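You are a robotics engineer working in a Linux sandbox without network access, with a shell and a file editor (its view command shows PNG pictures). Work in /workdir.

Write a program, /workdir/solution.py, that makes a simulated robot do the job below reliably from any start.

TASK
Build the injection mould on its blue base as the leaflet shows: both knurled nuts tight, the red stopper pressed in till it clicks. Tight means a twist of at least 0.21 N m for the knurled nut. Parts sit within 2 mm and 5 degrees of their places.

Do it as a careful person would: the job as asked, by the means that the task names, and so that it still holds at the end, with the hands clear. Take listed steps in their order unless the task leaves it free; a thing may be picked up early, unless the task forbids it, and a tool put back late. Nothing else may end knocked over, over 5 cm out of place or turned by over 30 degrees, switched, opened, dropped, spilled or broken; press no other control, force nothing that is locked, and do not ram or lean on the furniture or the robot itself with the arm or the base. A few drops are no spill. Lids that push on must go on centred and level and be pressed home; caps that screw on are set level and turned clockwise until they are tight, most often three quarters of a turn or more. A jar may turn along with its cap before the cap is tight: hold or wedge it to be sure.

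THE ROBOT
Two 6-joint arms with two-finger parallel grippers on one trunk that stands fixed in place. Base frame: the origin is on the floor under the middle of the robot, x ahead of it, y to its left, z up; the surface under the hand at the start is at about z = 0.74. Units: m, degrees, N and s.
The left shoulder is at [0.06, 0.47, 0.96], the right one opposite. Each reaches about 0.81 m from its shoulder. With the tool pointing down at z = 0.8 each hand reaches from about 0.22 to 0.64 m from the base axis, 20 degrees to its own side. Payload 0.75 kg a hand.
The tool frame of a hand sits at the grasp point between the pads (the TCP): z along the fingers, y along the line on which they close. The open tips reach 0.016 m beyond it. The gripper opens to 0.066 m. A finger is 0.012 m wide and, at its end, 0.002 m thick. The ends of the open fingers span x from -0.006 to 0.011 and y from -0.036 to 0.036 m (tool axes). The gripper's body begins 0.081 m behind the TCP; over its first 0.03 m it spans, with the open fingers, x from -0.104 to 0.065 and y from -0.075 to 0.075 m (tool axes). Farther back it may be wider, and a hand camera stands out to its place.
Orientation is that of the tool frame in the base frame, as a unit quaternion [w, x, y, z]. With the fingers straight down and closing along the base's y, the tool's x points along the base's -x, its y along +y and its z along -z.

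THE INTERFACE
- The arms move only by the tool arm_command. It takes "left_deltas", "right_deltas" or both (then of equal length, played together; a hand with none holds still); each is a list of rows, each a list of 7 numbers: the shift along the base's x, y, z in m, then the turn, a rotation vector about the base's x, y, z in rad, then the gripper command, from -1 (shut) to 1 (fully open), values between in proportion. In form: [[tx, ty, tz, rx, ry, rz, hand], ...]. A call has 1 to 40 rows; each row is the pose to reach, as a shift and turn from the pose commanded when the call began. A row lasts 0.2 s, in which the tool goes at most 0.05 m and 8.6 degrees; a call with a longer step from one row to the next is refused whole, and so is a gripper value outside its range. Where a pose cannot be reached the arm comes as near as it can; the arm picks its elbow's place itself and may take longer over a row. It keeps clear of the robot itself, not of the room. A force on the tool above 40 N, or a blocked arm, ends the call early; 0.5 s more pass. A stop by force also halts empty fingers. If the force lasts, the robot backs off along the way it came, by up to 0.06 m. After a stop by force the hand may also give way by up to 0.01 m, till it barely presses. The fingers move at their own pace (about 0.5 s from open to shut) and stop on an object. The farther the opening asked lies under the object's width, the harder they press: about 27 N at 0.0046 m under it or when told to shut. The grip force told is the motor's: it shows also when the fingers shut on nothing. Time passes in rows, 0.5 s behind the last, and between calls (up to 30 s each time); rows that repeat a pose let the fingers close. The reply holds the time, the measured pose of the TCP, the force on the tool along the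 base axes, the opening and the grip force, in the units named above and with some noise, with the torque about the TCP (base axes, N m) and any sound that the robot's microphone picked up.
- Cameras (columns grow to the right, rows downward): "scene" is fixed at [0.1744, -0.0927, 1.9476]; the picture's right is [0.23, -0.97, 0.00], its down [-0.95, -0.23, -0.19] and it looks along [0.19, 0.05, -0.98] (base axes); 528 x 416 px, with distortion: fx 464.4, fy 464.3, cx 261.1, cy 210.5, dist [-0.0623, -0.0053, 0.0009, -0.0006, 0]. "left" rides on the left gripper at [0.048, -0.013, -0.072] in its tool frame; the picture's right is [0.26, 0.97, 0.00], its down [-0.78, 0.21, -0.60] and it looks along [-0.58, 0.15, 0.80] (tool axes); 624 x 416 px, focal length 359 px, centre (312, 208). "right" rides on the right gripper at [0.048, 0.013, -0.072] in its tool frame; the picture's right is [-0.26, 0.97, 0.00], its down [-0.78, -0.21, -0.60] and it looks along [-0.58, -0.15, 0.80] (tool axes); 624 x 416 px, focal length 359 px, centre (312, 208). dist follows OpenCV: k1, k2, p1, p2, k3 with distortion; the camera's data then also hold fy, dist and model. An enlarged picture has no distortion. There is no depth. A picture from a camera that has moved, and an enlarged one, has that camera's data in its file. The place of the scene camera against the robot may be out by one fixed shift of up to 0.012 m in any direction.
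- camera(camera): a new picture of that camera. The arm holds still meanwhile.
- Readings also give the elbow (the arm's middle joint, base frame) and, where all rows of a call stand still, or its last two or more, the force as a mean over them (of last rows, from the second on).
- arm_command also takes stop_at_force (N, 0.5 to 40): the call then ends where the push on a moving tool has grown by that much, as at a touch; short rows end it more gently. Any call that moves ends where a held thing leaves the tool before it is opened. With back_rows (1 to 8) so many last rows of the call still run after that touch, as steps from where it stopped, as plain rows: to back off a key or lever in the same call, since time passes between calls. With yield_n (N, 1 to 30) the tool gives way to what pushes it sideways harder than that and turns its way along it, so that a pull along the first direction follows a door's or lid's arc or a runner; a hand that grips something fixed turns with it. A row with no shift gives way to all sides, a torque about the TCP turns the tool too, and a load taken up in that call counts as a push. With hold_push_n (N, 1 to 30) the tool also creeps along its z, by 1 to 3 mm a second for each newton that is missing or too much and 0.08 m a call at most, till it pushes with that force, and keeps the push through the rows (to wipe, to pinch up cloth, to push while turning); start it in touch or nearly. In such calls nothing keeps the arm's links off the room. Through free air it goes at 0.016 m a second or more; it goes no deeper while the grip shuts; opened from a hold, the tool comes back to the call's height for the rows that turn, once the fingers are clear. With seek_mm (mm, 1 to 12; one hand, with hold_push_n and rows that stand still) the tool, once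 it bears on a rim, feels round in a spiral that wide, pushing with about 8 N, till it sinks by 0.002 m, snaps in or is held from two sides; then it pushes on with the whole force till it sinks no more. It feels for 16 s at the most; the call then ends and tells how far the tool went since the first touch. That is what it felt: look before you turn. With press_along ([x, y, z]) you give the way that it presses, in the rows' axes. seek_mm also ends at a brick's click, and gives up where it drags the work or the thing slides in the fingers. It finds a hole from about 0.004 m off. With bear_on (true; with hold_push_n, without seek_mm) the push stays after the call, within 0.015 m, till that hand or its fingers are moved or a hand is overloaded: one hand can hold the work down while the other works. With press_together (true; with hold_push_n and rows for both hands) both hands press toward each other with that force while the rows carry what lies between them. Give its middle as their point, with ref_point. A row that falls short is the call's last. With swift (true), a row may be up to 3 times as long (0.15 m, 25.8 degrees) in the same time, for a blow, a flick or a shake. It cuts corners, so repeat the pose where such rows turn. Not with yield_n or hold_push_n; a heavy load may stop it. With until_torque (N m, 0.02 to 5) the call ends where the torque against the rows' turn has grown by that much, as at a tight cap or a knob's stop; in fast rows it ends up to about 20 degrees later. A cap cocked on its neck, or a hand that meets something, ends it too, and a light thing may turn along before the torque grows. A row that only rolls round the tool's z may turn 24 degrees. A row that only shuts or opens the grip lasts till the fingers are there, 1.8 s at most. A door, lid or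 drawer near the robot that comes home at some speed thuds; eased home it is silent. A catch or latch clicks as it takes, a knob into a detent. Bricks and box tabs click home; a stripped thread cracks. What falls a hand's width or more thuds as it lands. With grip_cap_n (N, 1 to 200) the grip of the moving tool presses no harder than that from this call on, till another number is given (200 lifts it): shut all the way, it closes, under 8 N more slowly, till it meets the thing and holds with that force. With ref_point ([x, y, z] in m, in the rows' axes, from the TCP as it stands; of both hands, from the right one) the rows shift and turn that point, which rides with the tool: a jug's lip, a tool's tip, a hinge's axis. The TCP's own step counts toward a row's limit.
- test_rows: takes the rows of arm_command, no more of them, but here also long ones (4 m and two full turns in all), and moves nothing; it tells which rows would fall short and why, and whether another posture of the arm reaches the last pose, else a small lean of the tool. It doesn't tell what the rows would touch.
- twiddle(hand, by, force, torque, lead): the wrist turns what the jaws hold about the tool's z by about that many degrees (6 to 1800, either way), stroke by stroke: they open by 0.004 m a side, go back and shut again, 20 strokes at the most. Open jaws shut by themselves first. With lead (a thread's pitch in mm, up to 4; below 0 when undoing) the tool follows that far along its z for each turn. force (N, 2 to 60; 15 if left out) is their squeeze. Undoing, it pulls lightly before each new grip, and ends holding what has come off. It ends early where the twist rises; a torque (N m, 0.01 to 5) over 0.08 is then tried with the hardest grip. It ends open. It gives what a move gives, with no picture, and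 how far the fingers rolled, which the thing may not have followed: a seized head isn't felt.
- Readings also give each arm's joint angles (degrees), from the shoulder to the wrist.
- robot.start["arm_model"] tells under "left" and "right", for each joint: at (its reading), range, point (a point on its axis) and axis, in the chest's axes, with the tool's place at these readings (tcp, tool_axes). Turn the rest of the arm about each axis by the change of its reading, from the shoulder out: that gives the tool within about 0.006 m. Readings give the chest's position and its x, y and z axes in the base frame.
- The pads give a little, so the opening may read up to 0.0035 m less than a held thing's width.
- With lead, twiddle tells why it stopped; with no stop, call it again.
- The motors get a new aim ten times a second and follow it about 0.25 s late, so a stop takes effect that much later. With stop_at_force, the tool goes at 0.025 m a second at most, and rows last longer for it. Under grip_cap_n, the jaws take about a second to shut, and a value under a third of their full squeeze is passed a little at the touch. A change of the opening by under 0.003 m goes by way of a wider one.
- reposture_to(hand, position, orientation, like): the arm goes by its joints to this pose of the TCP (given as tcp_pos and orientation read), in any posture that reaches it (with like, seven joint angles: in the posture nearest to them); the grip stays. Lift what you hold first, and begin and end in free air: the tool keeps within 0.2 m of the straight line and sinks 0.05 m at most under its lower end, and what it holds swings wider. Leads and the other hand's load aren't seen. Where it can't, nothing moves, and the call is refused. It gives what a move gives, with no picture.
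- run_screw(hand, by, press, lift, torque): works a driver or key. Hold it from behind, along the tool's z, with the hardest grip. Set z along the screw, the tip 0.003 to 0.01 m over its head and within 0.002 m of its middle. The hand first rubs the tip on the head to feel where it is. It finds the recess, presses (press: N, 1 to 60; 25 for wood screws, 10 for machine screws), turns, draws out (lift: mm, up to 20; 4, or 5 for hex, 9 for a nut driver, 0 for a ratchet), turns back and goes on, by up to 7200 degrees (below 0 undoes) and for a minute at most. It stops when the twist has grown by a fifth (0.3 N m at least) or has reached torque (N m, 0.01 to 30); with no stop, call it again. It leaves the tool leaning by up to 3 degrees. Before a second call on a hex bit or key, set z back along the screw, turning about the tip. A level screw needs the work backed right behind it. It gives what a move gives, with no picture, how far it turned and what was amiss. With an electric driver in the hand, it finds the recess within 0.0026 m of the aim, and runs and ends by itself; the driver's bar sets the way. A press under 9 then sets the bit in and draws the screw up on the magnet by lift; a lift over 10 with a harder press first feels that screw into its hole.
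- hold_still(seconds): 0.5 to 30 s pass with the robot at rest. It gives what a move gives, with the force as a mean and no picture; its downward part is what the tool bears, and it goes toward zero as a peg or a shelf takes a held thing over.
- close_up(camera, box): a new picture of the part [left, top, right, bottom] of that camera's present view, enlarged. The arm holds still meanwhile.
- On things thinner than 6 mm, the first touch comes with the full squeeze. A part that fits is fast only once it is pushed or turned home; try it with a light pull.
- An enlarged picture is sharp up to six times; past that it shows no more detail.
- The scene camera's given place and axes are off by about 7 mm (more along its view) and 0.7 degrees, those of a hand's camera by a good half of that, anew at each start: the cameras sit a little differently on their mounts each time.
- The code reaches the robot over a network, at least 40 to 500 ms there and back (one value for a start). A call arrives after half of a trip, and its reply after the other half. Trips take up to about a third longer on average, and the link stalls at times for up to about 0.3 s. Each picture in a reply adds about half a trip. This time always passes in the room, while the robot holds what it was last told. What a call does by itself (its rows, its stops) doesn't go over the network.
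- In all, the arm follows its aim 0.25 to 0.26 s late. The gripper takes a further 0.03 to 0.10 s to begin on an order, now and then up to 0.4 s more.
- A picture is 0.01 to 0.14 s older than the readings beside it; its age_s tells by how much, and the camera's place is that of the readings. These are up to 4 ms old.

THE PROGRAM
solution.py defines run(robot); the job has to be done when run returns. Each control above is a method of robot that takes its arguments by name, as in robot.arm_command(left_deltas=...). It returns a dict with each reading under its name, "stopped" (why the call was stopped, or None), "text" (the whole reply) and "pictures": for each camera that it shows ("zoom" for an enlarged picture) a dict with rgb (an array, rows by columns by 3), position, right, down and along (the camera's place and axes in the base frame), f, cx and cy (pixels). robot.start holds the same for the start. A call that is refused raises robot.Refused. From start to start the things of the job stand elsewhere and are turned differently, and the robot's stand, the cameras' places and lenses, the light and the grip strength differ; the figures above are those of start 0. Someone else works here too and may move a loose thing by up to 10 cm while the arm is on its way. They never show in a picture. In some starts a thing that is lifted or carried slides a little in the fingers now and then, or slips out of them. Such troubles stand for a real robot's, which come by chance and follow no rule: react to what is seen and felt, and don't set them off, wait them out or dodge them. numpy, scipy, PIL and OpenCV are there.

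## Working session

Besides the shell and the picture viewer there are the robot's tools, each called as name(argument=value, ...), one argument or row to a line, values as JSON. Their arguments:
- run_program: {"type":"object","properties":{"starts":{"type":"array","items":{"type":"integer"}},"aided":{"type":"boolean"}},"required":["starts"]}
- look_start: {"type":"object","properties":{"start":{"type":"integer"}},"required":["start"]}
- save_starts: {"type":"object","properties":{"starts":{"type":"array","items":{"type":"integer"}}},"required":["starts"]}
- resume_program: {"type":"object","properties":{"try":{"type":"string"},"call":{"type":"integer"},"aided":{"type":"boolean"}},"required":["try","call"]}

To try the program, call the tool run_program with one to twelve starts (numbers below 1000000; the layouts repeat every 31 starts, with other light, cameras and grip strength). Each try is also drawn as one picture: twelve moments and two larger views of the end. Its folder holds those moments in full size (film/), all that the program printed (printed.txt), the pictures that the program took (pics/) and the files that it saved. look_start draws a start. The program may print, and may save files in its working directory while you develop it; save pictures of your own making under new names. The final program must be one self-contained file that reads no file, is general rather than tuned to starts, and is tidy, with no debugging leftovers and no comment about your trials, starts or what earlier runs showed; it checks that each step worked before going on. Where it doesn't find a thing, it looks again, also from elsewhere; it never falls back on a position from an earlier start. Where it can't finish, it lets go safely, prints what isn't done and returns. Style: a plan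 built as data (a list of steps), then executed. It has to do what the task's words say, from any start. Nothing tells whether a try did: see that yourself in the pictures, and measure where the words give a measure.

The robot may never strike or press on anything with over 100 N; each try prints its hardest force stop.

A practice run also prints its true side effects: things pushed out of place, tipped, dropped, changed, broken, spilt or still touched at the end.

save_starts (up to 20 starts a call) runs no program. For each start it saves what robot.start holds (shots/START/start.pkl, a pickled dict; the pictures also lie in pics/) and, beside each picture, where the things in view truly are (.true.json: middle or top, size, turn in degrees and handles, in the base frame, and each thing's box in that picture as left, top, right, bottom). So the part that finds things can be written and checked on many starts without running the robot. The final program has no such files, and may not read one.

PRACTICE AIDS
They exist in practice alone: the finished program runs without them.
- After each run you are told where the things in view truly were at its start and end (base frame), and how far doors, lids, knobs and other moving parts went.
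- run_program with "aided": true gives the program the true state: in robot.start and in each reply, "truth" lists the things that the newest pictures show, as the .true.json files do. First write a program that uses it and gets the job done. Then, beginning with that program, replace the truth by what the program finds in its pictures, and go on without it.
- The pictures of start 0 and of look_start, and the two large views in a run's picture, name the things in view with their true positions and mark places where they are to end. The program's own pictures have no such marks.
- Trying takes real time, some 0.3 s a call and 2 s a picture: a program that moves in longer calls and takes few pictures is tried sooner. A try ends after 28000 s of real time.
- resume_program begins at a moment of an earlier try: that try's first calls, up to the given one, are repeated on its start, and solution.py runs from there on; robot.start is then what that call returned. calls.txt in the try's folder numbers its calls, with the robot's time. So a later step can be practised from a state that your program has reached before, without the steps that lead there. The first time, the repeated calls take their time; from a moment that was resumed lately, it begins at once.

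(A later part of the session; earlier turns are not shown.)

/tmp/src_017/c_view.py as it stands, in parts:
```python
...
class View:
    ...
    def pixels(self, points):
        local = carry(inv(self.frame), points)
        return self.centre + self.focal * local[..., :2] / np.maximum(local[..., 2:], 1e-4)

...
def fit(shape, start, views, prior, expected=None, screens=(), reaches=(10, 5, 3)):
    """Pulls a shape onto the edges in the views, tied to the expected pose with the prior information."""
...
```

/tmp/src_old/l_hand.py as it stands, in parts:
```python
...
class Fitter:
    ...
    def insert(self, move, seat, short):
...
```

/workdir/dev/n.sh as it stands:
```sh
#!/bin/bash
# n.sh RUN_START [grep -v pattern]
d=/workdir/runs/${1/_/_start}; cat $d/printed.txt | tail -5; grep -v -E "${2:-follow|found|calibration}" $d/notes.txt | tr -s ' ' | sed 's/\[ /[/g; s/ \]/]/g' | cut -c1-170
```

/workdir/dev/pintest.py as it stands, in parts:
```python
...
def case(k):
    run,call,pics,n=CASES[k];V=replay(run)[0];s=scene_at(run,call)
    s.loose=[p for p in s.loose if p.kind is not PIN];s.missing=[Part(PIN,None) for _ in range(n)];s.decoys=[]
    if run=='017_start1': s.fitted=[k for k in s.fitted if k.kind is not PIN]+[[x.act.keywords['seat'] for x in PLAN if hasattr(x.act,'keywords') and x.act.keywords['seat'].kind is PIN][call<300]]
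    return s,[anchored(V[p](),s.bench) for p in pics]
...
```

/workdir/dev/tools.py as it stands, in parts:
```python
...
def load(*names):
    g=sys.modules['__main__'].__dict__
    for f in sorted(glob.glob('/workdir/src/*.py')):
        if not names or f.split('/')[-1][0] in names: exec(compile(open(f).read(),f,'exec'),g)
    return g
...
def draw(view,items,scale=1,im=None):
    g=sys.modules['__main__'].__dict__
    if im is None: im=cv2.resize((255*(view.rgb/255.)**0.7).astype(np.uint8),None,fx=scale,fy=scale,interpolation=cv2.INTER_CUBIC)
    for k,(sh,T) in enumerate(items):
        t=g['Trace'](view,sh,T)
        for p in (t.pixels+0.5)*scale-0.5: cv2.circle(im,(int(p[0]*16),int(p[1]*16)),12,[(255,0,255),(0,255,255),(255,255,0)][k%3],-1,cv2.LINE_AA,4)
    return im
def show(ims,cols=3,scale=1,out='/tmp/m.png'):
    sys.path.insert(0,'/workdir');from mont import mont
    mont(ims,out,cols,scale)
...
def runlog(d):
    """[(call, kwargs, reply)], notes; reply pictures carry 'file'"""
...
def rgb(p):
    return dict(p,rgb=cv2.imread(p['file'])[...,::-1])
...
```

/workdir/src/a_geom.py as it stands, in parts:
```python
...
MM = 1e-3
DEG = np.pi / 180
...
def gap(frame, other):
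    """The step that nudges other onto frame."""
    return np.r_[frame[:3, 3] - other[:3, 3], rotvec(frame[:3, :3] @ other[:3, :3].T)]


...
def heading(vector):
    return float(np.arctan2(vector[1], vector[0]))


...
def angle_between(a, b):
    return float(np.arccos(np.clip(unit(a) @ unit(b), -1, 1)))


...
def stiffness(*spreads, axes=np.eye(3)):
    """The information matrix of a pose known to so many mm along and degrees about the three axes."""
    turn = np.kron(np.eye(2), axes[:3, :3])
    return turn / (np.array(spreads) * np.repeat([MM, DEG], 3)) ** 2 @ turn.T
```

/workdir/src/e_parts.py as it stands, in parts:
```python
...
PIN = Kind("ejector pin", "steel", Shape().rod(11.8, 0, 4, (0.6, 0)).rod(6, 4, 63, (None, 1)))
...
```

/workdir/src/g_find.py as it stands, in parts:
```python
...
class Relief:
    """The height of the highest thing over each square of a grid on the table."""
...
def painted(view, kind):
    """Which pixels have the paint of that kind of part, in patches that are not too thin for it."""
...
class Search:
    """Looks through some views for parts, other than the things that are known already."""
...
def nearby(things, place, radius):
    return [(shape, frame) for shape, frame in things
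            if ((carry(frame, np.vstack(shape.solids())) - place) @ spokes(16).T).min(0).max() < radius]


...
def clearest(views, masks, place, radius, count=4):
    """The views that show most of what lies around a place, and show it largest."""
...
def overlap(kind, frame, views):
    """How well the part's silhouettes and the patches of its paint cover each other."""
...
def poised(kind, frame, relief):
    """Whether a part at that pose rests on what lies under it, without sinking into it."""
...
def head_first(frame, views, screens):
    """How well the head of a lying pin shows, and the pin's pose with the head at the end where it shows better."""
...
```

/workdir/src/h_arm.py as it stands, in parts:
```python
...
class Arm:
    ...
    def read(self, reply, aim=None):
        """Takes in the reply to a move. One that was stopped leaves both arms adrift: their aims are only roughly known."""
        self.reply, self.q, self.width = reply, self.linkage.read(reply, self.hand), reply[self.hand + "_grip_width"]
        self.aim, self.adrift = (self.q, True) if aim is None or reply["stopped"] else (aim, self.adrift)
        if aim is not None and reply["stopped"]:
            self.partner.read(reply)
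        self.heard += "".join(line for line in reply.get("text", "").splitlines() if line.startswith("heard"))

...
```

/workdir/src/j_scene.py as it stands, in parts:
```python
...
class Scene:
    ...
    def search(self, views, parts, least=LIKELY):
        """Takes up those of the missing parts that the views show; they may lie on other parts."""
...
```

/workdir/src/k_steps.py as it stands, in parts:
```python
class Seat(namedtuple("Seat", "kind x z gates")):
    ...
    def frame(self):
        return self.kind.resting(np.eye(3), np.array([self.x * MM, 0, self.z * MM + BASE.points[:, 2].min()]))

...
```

```bash
cd /workdir; export OMP_NUM_THREADS=1; cat > /tmp/a.py <<'E'
import sys;sys.path.insert(0,'dev')
exec(open('dev/pintest.py').read().split("if __name__")[0])
_b=Search.best_at
def b(s,k,p):
    m,f=_b(s,k,p);print('  cand',(p/MM).round(),round(m,2),None if f is None else ((f[:3,3]/MM).round(),round(angle_between(f[:3,2],Z)/DEG),round(heading(f[:3,2])/DEG)));global SS;SS=s;return m,f
Search.best_at=b
s,views=case(11);s.search(views,list(s.missing));T=s.loose[-1].frame
ims=[]
for k in (9,10):
    s,views=case(k);print(k);s.search(views,list(s.missing))
    place=T[:3,3];vs=clearest(SS.views,SS.open,place,.031);screens=nearby(SS.screens,place,.1)+nearby(SS.floors[1:],place,.1)
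    f=fit(PIN.shape,T,vs,stiffness(30,30,.7,1,1,40),None,screens,(8,5,3));print('true',len(vs),f.score,overlap(PIN,f.frame,vs),head_first(f.frame,vs,screens)[0],poised(PIN,f.frame,Relief(SS.floors+screens)),gap(f.frame,T)/MM,[(round(g.score,2),(gap(g.frame,T)[:3]/MM).round(1)) for v in vs for g in [fit(PIN.shape,T,[v],stiffness(30,30,.7,1,1,40),None,screens,(8,5,3))]])
    for v in views: ims.append(cv2.getRectSubPix(draw(v,[(PIN.shape,f.frame)],4),(400,300),tuple(v.pixels(f.frame[:3,3])*4)))
show(ims,3,1)
E
python3 /tmp/a.py
```

```text
  cand [503. 330. 748.] 0.36 (array([503., 331., 753.]), 93, 37)
  cand [394. 106. 740.] 0.58 (array([397., 115., 753.]), 93, -159)
found ejector pin [396.76 115.03 753.2 ] tilt 92 0.58
9
  cand [ 414. -144.  740.] 0.23 (array([ 401., -139.,  754.]), 93, 179)
  cand [ 340. -121.  740.] 0.06 (array([ 339., -118.,  753.]), 93, 146)
  cand [ 382. -144.  740.] 0.18 (array([ 381., -148.,  746.]), 102, -164)
  cand [ 349. -103.  740.] 0.08 (array([344., -85., 761.]), 93, -170)
  cand [ 612. -141.  740.] 0.24 (array([ 611., -145.,  745.]), 93, -177)
  cand [325.  75. 800.] 0.21 (array([336.,  81., 807.]), 93, 1)
  cand [ 442. -143.  740.] 0.18 (array([ 459., -143.,  749.]), 93, -180)
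  cand [276. -36. 740.] 0.38 (array([288., -38., 761.]), 93, -88)
  cand [ 530. -426.  748.] 0.08 (array([ 529., -425.,  753.]), 93, -166)
  cand [ 342. -143.  740.] 0.19 (array([ 329., -153.,  743.]), 93, 174)
found ejector pin [287.56 -37.96 761.32] tilt 92 0.38
true 3 0.35246221132766953 0.5614161849710982 0.21297958951925666 True [-1.313  0.165 -0.574  1.708 -4.202 29.699] [(np.float64(0.39), array([-1.4,  0.1, -0.1])), (np.float64(0.33), array([-0.8, -0.5, -0.1])), (np.float64(0.36), array([-1.3,  0.6, -0. ]))]
10
  cand [548. 108. 740.] 0.19 (array([547., 106., 753.]), 93, 171)
  cand [ 328. -167.  748.] 0.25 (array([ 319., -182.,  746.]), 93, -91)
  cand [448. 397. 748.] 0.23 (array([435., 376., 766.]), 93, 177)
  cand [281.  88. 740.] 0.08 (array([288.,  81., 804.]), 93, -87)
  cand [528. 110. 740.] 0.19 (array([533., 108., 753.]), 93, -180)
  cand [317. -49. 800.] 0.15 (array([322., -59., 804.]), 93, -179)
  cand [311. 179. 740.] 0.11 (array([312., 190., 753.]), 93, 93)
  cand [310. 397. 740.] 0.11 (array([310., 393., 745.]), 93, 114)
  cand [508. 108. 740.] 0.19 (array([512., 116., 741.]), 93, -2)
  cand [271.  56. 740.] 0.15 (array([267.,  78., 744.]), 93, -88)
true 2 0.3805395786326447 0.45394736842105265 0.27767621720465274 True [  -1.457    2.802   -0.007   -0.016    0.095 -144.71 ] [(np.float64(0.42), array([-0.3,  0.3, -0. ])), (np.float64(0.35), array([-1.8,  3.3, -0. ]))]
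```

View /tmp/m.png

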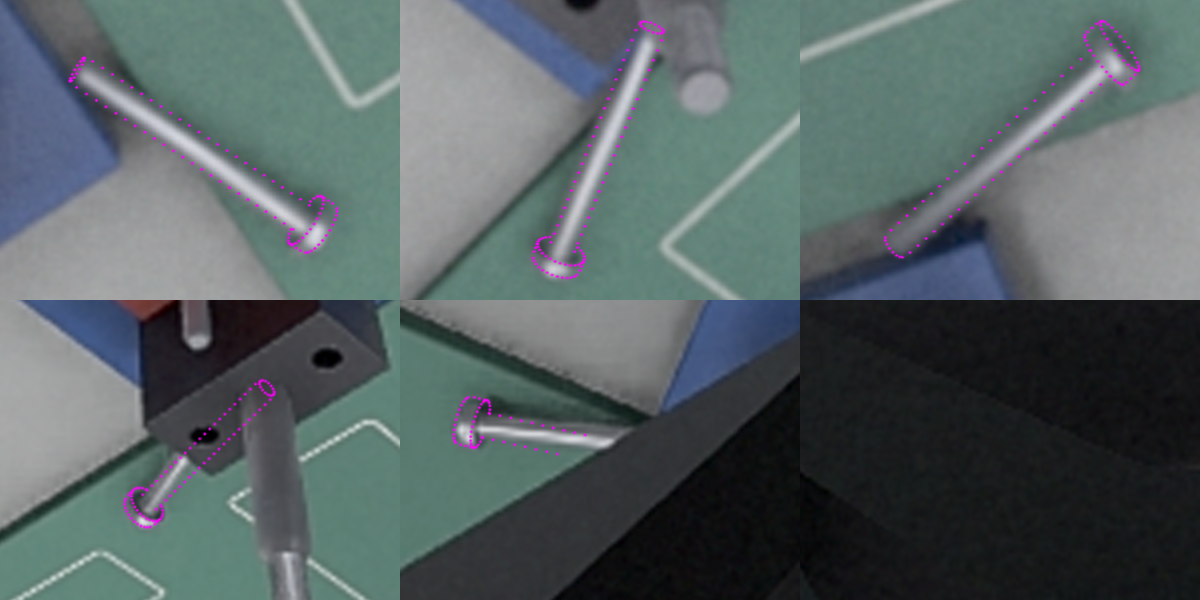

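```bash
cd /workdir; export OMP_NUM_THREADS=1; cat src/f_calib.py | sed -n '/^def calibrate/,$p'; cat > /tmp/a.py <<'E'
import sys;sys.path.insert(0,'dev')
exec(open('dev/pintest.py').read().split("if __name__")[0])
ims=[]
for k in (9,1,6):
    s,views=case(k)
    for v in views:
        im=v.rgb.copy();im[painted(v,PIN)>0]=(255,0,255);ims.append(cv2.addWeighted(im,.4,v.rgb,.6,0))
show(ims,3,.85)
E
python3 /tmp/a.py
```

```text
def calibrate(sights, shots):
    """Finds the bench, and the errors of both arms, from their pictures of the trays. Gives None if it cannot."""
    if not all([sight.find_fingers(own) for sight, own in zip(sights, shots)]):
        return None
    taken = [(sight, shot) for sight, own in zip(sights, shots) for shot in own]
    mounts = [sight.mount for sight in sights]
    spreads = np.r_[0.2, 0.2, 2 * DEG, 2 * MM, 2 * MM, 0.2 * DEG, np.tile(np.r_[Linkage.SPREADS, [0.4 * MM] * 3, [0.2 * DEG] * 3], 2)]

    def adopt(values):
        """Takes the values on; gives the poses of the bench and both trays, and of each picture's camera."""
        values = values * spreads
        for sight, mount, own in zip(sights, mounts, values[6:].reshape(2, -1)):
            sight.linkage.errors, sight.mount = own[:9], pose(rot(own[12:]), own[9:12]) @ mount
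        return ([pose(rot(Z * yaw), (0.5 + x, y, TABLE)) for x, y, yaw in values[:3] + np.outer((0, 1, -1), values[3:6])],
                [sight.tool(shot.q) @ sight.mount for sight, shot in taken])

    def colour_misfit(values):
        frames, cameras = adopt(values)
        misfit = [values]
        for camera, rays in zip(inv(frames[0]) @ cameras, samples):
            for way, own in zip((1, -1), rays):
                own = own @ camera[:3, :3].T
                off = way * off_trays(camera[:3, 3] + own * (TRAY[2] * MM - camera[2, 3]) / np.minimum(own[:, 2:], -0.1))
                misfit.append(np.sqrt(np.log1p((np.maximum(off, 0) / scale) ** 2)))
        return np.concatenate(misfit)

    def edge_misfit(values):
        frames, cameras = adopt(values)
        misfit = [values]
        for picture, tray, seen, weights in sightings:
            off = weights @ gap(inv(cameras[picture]) @ frames[1 + tray] @ seen, np.eye(4))
            misfit.append(off / (1 + off @ off / 30) ** 0.4)
        return np.concatenate(misfit)

    samples = [tray_and_table_rays(sight.view(shot)) for sight, shot in taken]
    values = np.zeros(len(spreads))
    for scale in (0.05, 0.012, 0.004):
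        values = least_squares(colour_misfit, values, max_nfev=12).x
    for reaches in ((16, 10, 6, 4, 3), (8, 5, 3)):
        frames = adopt(values)[0]
        sightings = [(picture, tray, *seen) for picture, (sight, shot) in enumerate(taken) for tray in (0, 1)
                     if (seen := camera_by(TRAYS[tray], frames[1 + tray], sight.view(shot), reaches))]
        values = least_squares(edge_misfit, values, max_nfev=15).x
    misfit = np.linalg.norm(edge_misfit(values)[len(values):].reshape(-1, 6), axis=1)
    note("calibration", (values * spreads)[:6] / np.tile([MM, MM, DEG], 2), *[s.linkage.errors / DEG for s in sights], misfit.round(0))
    agreeing = [taken[sighting[0]][0] for sighting, off in zip(sightings, misfit) if off < 4]
    if min(agreeing.count(sight) for sight in sights) < 5:
        return None
    bench, left, right = adopt(values)[0]
    trays = Shape().join(TRAYS[0], left).join(TRAYS[1], right)
    for sight, own in zip(sights, shots):
        sight.backdrop = table_colour([sight.view(shot) for shot in own], bench), trays
    return Bench(bench, trays, carry(left, np.c_[PIN_SOCKETS, [TRAY[2]] * 2] * MM))


def camera_by(shape, frame, view, reaches):
    """The camera's pose against a shape as the picture shows it, and weights for a misfit in its own axes."""
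    found = fit(shape, frame, [view], stiffness(8, 8, 8, 2, 2, 2), reaches=reaches)
    if found.score < 0.45 or found.support < 30:
        return None
    turn = view.frame[:3, :3]
    change = np.block([[turn, skew(view.eye - found.frame[:3, 3]) @ turn], [np.zeros((3, 3)), turn]])
    spread = np.linalg.inv(change.T @ found.information @ change + 1e-3 * np.eye(6)) + np.linalg.inv(stiffness(0.4, 0.4, 0.4, 0.08, 0.08, 0.08))
    return inv(found.frame) @ view.frame, np.linalg.cholesky(np.linalg.inv(spread)).T


def anchored(view, bench):
    """The view, its camera set right by what it shows of the trays."""
    around = shift(view.eye)
    found = fit(Shape().join(bench.trays, inv(around)), around, [view], stiffness(1, 1, 1, 0.2, 0.2, 0.2), reaches=(8, 4, 3))
    if found.score > 0.45 and found.support > 30:
        view.frame = around @ inv(found.frame) @ view.frame
    return view


def table_colour(views, bench):
    samples = []
    for view in views:
        pixels = np.argwhere(view.free[::8, ::8] > 0)[:, ::-1] * 8
        points = carry(inv(bench), view.on_level(pixels, TABLE))
        bare = pixels[on_table(points, 0.01) & (off_trays(points) > 0.01) & (points[:, 0] < 0.21)]
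        samples.append(view.tone[bare[:, 1], bare[:, 0]])
    return np.median(np.vstack(samples), 0)


def find_leaflet(views, bench):
    guesses = [bench @ shift((0.23, y, 0)) for y in np.arange(-0.11, 0.09, 0.02)]
    return max((fit(LEAFLET, guess, views, stiffness(15, 15, 0.5, 0.1, 0.5, 3), reaches=(16, 8, 4)) for guess in guesses),
               key=lambda f: f.score).frame
```

View /tmp/m.png

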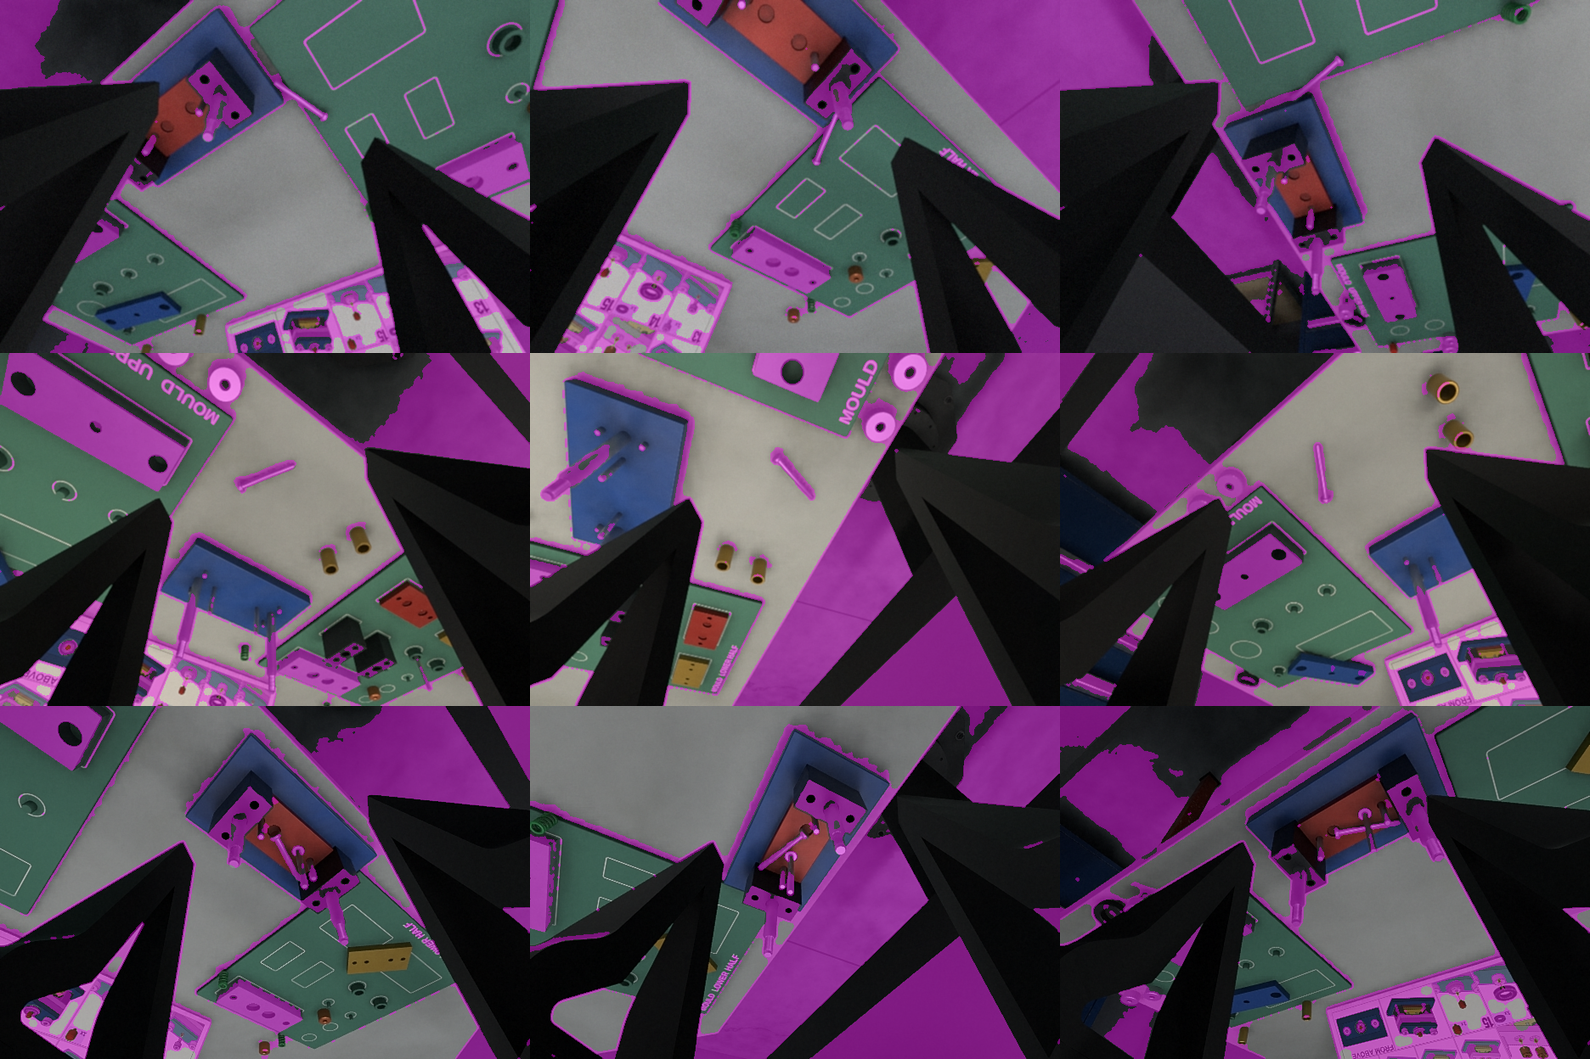

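```bash
cd /workdir; dev/n.sh 022_0 'vantage' | awk '/^ 6[5-9][0-9]\.|^ 7[0-3][0-9]\./' | cut -c1-150 | grep -v 'follow.*w 66'; dev/n.sh 022_4 'vantage' | awk '/press the stopper/{p=1} p' | sed 's/\] \[.*\] F/] F/' | cut -c1-130
```

```text
 650.3 c328 p85 follow right 8 miss [-0.8 -0.1 -0.3] [0. 0.01 -0.01 0.31 0.18 -0.7] F [0.2, -0.2, 1.2] w 16.5 
 650.3 c328 p85 sunk 90 [-0.86 -0.39 89.58] OK
 652.1 c329 p85 follow right 5 miss [-0.8 -0.5 1.3] [0.08 -0.2 -0.03 -0.09 0.44 -0.01] F [-2.3, -1.5, 4.2] w 16.5 
 652.1 c329 p85 sunk 79.80 [-0.69 -0.7 81.14] OK
 654.9 c331 p85 follow right 5 miss [0.2 -0.2 -1.1] [-0.06 0.13 0.02 0.1 -0.06 -0.14] F [0.1, 0.1, -3.4] w 27.7 
 654.9 c332 p86 mould 0.72 212.50 [-0.36 -0.87 3.83 0.39 0.03 0.07]
 654.9 c332 p86 seated guide bush 0.68 [-0.53 0.56 0.91 -0.5 -0.12 -0.]
 654.9 c332 p86 TRUE guide bush [-58.01 0.02] [77. 108.] 0 181.00
 654.9 c332 p86 STEP put the second guide bush on its pillar 1
 654.9 c332 p86 route guide bush [0, 2] 7.13 right lean 43 45 slack 163 131 roll -142 -92 tip [1.41 0. -10.19] checked 3 3
 661.0 c333 p86 follow right 22 miss [2. 0.3 2.3] [0.2 -0.27 -0.24 -0.11 -0.1 0.36] F [-1.6, 1.3, 1.8] w 27.7 
 661.0 c334 p87 confirm guide bush 0.63 [-4.74 -1.55 -2.3 1.09 -0.03 0.27]
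 663.1 c335 p87 follow right 6 miss [0.9 -0.1 0.7] [0.05 -0.2 0.13 0.16 -0.33 -0.2] F [0.3, -0.5, 2.0] w 27.7 
 663.1 c335 p87 settled 1.00 [0.95 0.02 0.72 -0.21 -0.42 -0.11]
 665.1 c336 p87 follow right 6 miss [-0.6 0.2 0.9] [0. -0.33 0.42 0.13 -0.27 -0.07] F [-3.5, 1.8, 4.0] w 27.7 
 666.0 c337 p87 gripped guide bush 0.00 of 17.60 21.10
 667.0 c338 p87 TROUBLE Trouble('the fingers missed the guide bush')
 668.8 c339 p87 follow right 5 miss [0.2 -0.1 1.] [0. -0.08 -0.1 -0.09 0.15 0.13] F [4.0, -2.6, -3.0] w 28.0 
 677.6 c343 p89 found guide bush [491.22 -465.04 749.21] tilt 89 0.67
 677.6 c343 p89 STEP put the second guide bush on its pillar 2
 677.6 c343 p89 route guide bush [0, 2] 7.56 right lean 45 45 slack 124 131 roll -136 -92 tip [1.41 0. -10.19] checked 3 3
 681.7 c344 p89 follow right 11 miss [0. -0.9 -1.2] [-0.1 0.18 -0.09 -0.03 -0.05 0.05] F [-4.4, 1.7, 1.5] w 28.0 
 681.7 c345 p90 confirm guide bush 0.59 [-4.02 -0.67 -3.3 -0.31 -0.03 -0.32]
 683.8 c346 p90 follow right 6 miss [-0.4 0.6 0.2] [0. 0.21 -0.26 0.01 0.51 -0.04] F [0.0, -0.3, 1.5] w 28.0 
 683.8 c346 p90 settled 1.00 [-0.39 0.39 0.17 -0. 0.31 0.39]
 685.8 c347 p90 follow right 6 miss [0.8 0.5 1.1] [-0. -0.03 -0.03 0.32 0.09 -0.08] F [-0.9, 0.6, 1.5] w 28.0 
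 686.8 c348 p90 gripped guide bush 0.00 of 17.60 21.20
 687.8 c349 p90 TROUBLE Trouble('the fingers missed the guide bush')
 689.6 c350 p90 follow right 5 miss [0.5 0.1 1.] [0.02 -0.08 -0.07 0.03 0.08 -0.09] F [5.1, -1.5, -3.0] w 28.0 
 698.7 c354 p92 found guide bush [476.86 -465.68 748.44] tilt 90 0.41
 705.0 c356 p93 found guide bush [476.7 -465.68 748.66] tilt 89 0.40
 705.0 c356 p93 STEP put the second guide bush on its pillar 3
 705.0 c356 p93 route guide bush [0, 2] 6.87 right lean 45 45 slack 226 131 roll -139 -92 tip [1.41 0. -10.19] checked 3 3
 712.3 c357 p93 follow right 26 miss [-0.7 0.9 -0.4] [0.08 -0.03 0.19 0.1 -0.08 0.01] F [1.1, -0.5, 1.3] w 28.0 
 712.3 c358 p94 confirm guide bush 0.53 [-4.67 4.19 -2.4 -0.05 0.02 0.69]
 712.3 c358 p94 TROUBLE Trouble('the guide bush has moved')
 712.3 c358 p94 STEP put the second guide bush on its pillar 4
 712.3 c358 p94 route guide bush [0, 2] 6.88 right lean 45 45 slack 229 131 roll -140 -92 tip [1.41 0. -10.19] checked 3 3
 714.4 c359 p94 follow right 2 miss [0.2 1.2 0.5] [0.16 -0.1 0.13 0.26 -0.07 0.03] F [3.9, -2.0, -3.1] w 28.0 
 714.4 c360 p95 confirm guide bush 0.51 [0.06 0.4 -0.33 0.02 -0.01 -0.07]
 716.3 c361 p95 follow right 5 miss [-0.4 0.7 0.7] [0. -0.09 0.17 0.25 0.14 -0.22] F [-2.9, 1.9, 2.0] w 28.0 
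 716.3 c361 p95 settled 1.00 [-0.39 0.73 0.69 -0.07 -0.02 -0.04]
 718.3 c362 p95 follow right 6 miss [-0.4 0.7 1.1] [-0. -0.12 0.04 -0.1 0.28 -0.03] F [-3.3, 1.6, 2.9] w 28.0 
 719.3 c363 p95 gripped guide bush 16.80 of 17.60 27.00
 727.4 c365 p95 follow right 33 miss [-2.4 1. 1.9] [0.27 -0.27 0.02 0.19 -0.02 0.18] F [0.0, 0.8, -2.1] w 16.8 
 727.4 c366 p96 grip guide bush 0.81 [0.85 0.49 0.12 0.9 0.1 0.9]
 727.4 c367 p97 mould 0.70 148.03 [-0.75 -0.19 4.1 0.56 0.19 -0.08]
 730.3 c368 p97 follow right 9 miss [-2.2 0.1 -0.8] [0.12 -0.15 0.34 0.2 -0.32 0.03] F [-0.9, -1.3, 1.7] w 16.8 
 731.7 c369 p97 follow right 3 miss [-0.5 1. -0.6] [0.01 0.08 -0.03 0.12 -0.27 -0.01] F [-0.6, -1.3, 1.6] w 16.8 
 734.3 c370 p97 follow right 9 miss [0.6 -0.5 -0.3] [-0.01 0.03 0.06 -0.31 0.06 0.33] F [0.0, 1.6, 2.3] w 16.8 
 734.3 c370 p97 sunk 119 [0.59 -0.55 118.71] OK
 735.7 c371 p97 follow right 3 miss [0. 0.3 -0.4] [0. 0.05 0.04 -0.18 -0.15 0.25] F [-0.1, -1.9, 1.6] w 16.8 
 738.2 c372 p97 follow right 9 miss [-0.4 0. -1.1] [0.01 0.15 -0.16 0.46 0.16 -0.54] F [0.5, 0.0, 1.5] w 16.8 
 738.2 c372 p97 sunk 100 [-0.42 -0.2 98.72] OK
1456.7 c689 p143 STEP press the stopper in till it clicks 1
1456.7 c689 p143 route dust stopper [0, 1] 4.58 right lean 29 29 slack 26 197 roll 0 -45 tip [2. 0. 0.14] checked 2 2
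1462.0 c690 p143 follow right 18 miss [1. 0.1 0.7] F [-4.0, -0.1, 1.4] w 25.5 
1462.0 c691 p144 confirm dust stopper 0.59 [2.23 -2.03 0.06 0.09 0.13 -0.03]
1464.5 c692 p144 follow right 5 miss [-0.3 0.7 0.5] F [-7.7, 0.2, 1.2] w 25.5 
1464.5 c692 p144 settled 1.00 [-0.28 0.63 0.51 -0.05 -0.14 0.09]
1466.7 c693 p144 follow right 6 miss [-0.1 0.1 -0.2] F [-9.5, -0.1, 1.5] w 25.5 
1467.9 c694 p144 gripped dust stopper 14.20 of 15.60 32.20
1474.1 c695 p144 follow right 25 miss [0.1 0.3 -0.2] F [3.9, 2.9, -0.7] w 14.2 
1474.1 c696 p145 grip dust stopper 0.51 [0.98 -0.09 -1.35 0.04 -0.37 -0.02]
1474.1 c697 p146 mould 0.56 192.60 [-0.02 -0.02 -1.53 0.14 -0.05 -0.01]
1477.1 c698 p146 follow right 5 miss [-0.6 -0.5 -1.8] F [-0.2, -0.4, 2.0] w 14.2 
1479.7 c699 p146 follow right 8 miss [0.2 0.6 0.3] F [0.8, -0.1, 3.2] w 14.2 
1479.7 c699 p146 sunk 117 [0.27 0.61 117.35] OK
1481.7 c700 p146 follow right 5 miss [4.9 3.8 8.8] F [1.2, 2.1, 8.8] w 14.2 
1481.7 c700 p146 pressed [0.34 0.6 117.27]
1483.9 c701 p146 follow right 6 miss [7. 5.6 13.2] F [1.6, 1.6, 10.7] w 14.2 
1483.9 c701 p146 pressed [0.04 0.5 117.29]
1486.5 c702 p146 follow right 8 miss [9.6 7.5 17.3] F [3.8, 3.4, 13.7] w 14.2 
1486.5 c702 p146 pressed [-0.11 0.28 117.17]
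1489.5 c703 p146 follow right 10 miss [12.7 9.6 22.8] F [4.0, 4.5, 16.6] w 14.2 
1489.5 c703 p146 pressed [-0.56 -0.4 116.94]
1493.0 c704 p146 follow right 12 miss [15.9 12.4 28.5] F [5.0, 3.8, 20.4] w 14.2 
1493.0 c704 p146 pressed [-1.26 -0.89 117.03]
1496.9 c705 p146 follow right 15 miss [21.4 16.3 36.6] F [5.3, 5.1, 24.6] w 14.2 
1496.9 c705 p146 pressed [-1.55 -1.54 117.43]
1496.9 c705 p146 TROUBLE Trouble('the stopper does not click')
1498.9 c706 p146 follow left 5 miss [1.8 0. 2.5] F [-2.2, 0.0, -2.3] w 31.9 
1502.1 c708 p146 follow right 5 miss [-0.1 0.1 -0.5] F [-1.3, -0.2, -3.0] w 14.2 
1506.4 c709 p146 follow right 15 miss [0.6 -0.4 0.] F [-1.8, -5.6, 2.3] w 14.2 
1506.4 c710 p147 grip dust stopper 0.50 [0.11 0. 0.03 -0.02 -0.12 0.01]
1509.0 c711 p147 follow right 5 miss [0.5 -0.8 -1.3] F [-1.7, -3.6, 1.7] w 14.2 
1511.2 c712 p147 follow right 6 miss [-0.2 0.3 -0.3] F [-1.1, -2.0, 2.1] w 14.2 
1514.6 c714 p147 follow right 6 miss [-0.4 -1.8 -1.9] F [0.0, 0.9, -2.6] w 25.2 
1514.6 c715 p148 confirm dust stopper 0.56 [-1.06 -0.22 -0.89 -0.35 0.39 -0.22]
1514.6 c715 p148 STEP press the stopper in till it clicks 2
1514.6 c715 p148 route dust stopper [0, 1] 4.31 right lean 24 25 slack 33 186 roll -1 -10 tip [1.69 0. -0.03] checked 2 2
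1517.3 c716 p148 follow right 4 miss [0.2 -0.5 -0.3] F [-3.9, -8.1, 0.7] w 25.2 
1517.3 c717 p149 confirm dust stopper 0.62 [0.82 0.78 -0.99 -0.23 0.25 -0.06]
1519.8 c718 p149 follow right 5 miss [-0.4 -0.1 -0.] F [-4.3, -7.2, 1.3] w 25.2 
1519.8 c718 p149 settled 1.00 [-0.32 -0.12 -0.04 0.18 -0.29 0.04]
1522.0 c719 p149 follow right 6 miss [0.2 0.3 0.2] F [-4.1, -7.8, 2.4] w 25.2 
1523.2 c720 p149 gripped dust stopper 14.20 of 15.60 32.10
1527.8 c721 p149 follow right 17 miss [-0. 0.5 0.] F [2.6, 3.6, -0.6] w 14.2 
1527.8 c722 p150 grip dust stopper 0.50 [0.36 0.02 -0.53 -0.13 -0.64 0.06]
1527.8 c723 p151 mould 0.59 215.16 [-0.5 -0.29 -1.71 -0.01 -0.4 -0.57]
1530.9 c724 p151 follow right 5 miss [-0.2 0.5 -0.4] F [0.0, 0.5, 2.3] w 14.2 
1533.5 c725 p151 follow right 8 miss [0. 0.4 0.2] F [1.0, 1.0, 1.7] w 14.2 
1533.5 c725 p151 sunk 117 [0.02 0.37 117.17] OK
1535.5 c726 p151 follow right 5 miss [4.3 3.7 8.] F [0.9, 1.3, 6.4] w 14.2 snap
1535.5 c726 p151 pressed [-0.03 -0.47 116.13]
1536.7 c727 p151 follow right 1 miss [-0. -0.1 -0.1] F [-0.4, -0.2, 0.0] w 14.2 
1540.1 c729 p151 follow right 6 miss [-0.4 0.4 -0.3] F [-0.2, -0.7, -3.1] w 25.2 
1540.1 c729 p151 END
1544.4 c730 p151 follow right 16 miss [0.3 0.1 -0.7] F [2.1, 1.4, 0.8] w 25.2 
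1544.4 c730 p151 real 3475 s cpu 68 s
```

```bash
cd /workdir; cat > dev/truth.py <<'E'
"""truth.py RUN_START NAME [from to]: true places of a thing, with noted fits"""
import sys;sys.path.insert(0,'dev')
from tools import *
load()
log,notes=runlog(sys.argv[1].replace('_','_start'));last=None;name=sys.argv[2];a,b=map(int,(sys.argv[3:]+[0,9999][len(sys.argv)-3:]))
for c,(n,kw,r) in enumerate(log):
    if isinstance(r,str) or not r.get('pictures') or not a<=c<=b: continue
    p=[(list(map(int,(np.array(t['centre'])/MM).round())),t['yaw'],t['tilt']) for t in r.get('truth',[]) if name in t['name']]
    if p and p!=last: print(c,*p);last=p
    for cc,pp,t,k in notes:
        if cc==c and name in t and k.get('items'): print('   fit',c,t.split()[0],(k['items'][-1][1][:3,3]/MM).round(1))
E
python3 dev/truth.py 022_0 bush 300 362; python3 dev/v.py 022_0 87:2 90:2 94:2
```

```text
300 ([487, -466, 749], 179.0, 90) ([664, -191, 755], 69.0, 0) ([652, -301, 754], -141.0, 45)
   fit 315 confirm [ 659.5 -191.3  754.5]
321 ([487, -466, 749], 179.0, 90) ([315, -56, 898], 93.0, 1) ([652, -301, 754], -141.0, 45)
   fit 321 grip [311.7 -57.1 902.8]
332 ([487, -466, 749], 179.0, 90) ([341, -56, 832], 92.0, 0) ([652, -301, 754], -141.0, 45)
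   fit 332 seated [336.9 -57.2 836.6]
   fit 334 confirm [ 480.9 -471.2  746.8]
341 ([492, -461, 749], -174.0, 90) ([341, -56, 832], 92.0, 0) ([652, -301, 754], -141.0, 45)
   fit 343 found [ 491.2 -465.   749.2]
   fit 345 confirm [ 487.2 -465.7  745.9]
352 ([478, -459, 749], 155.0, 90) ([341, -56, 832], 92.0, 0) ([652, -299, 754], -144.0, 45)
   fit 354 found [ 476.9 -465.7  748.4]
   fit 356 found [ 476.7 -465.7  748.7]
   fit 358 confirm [ 472.  -461.5  746.3]
   fit 360 confirm [ 472.1 -461.1  745.9]
```

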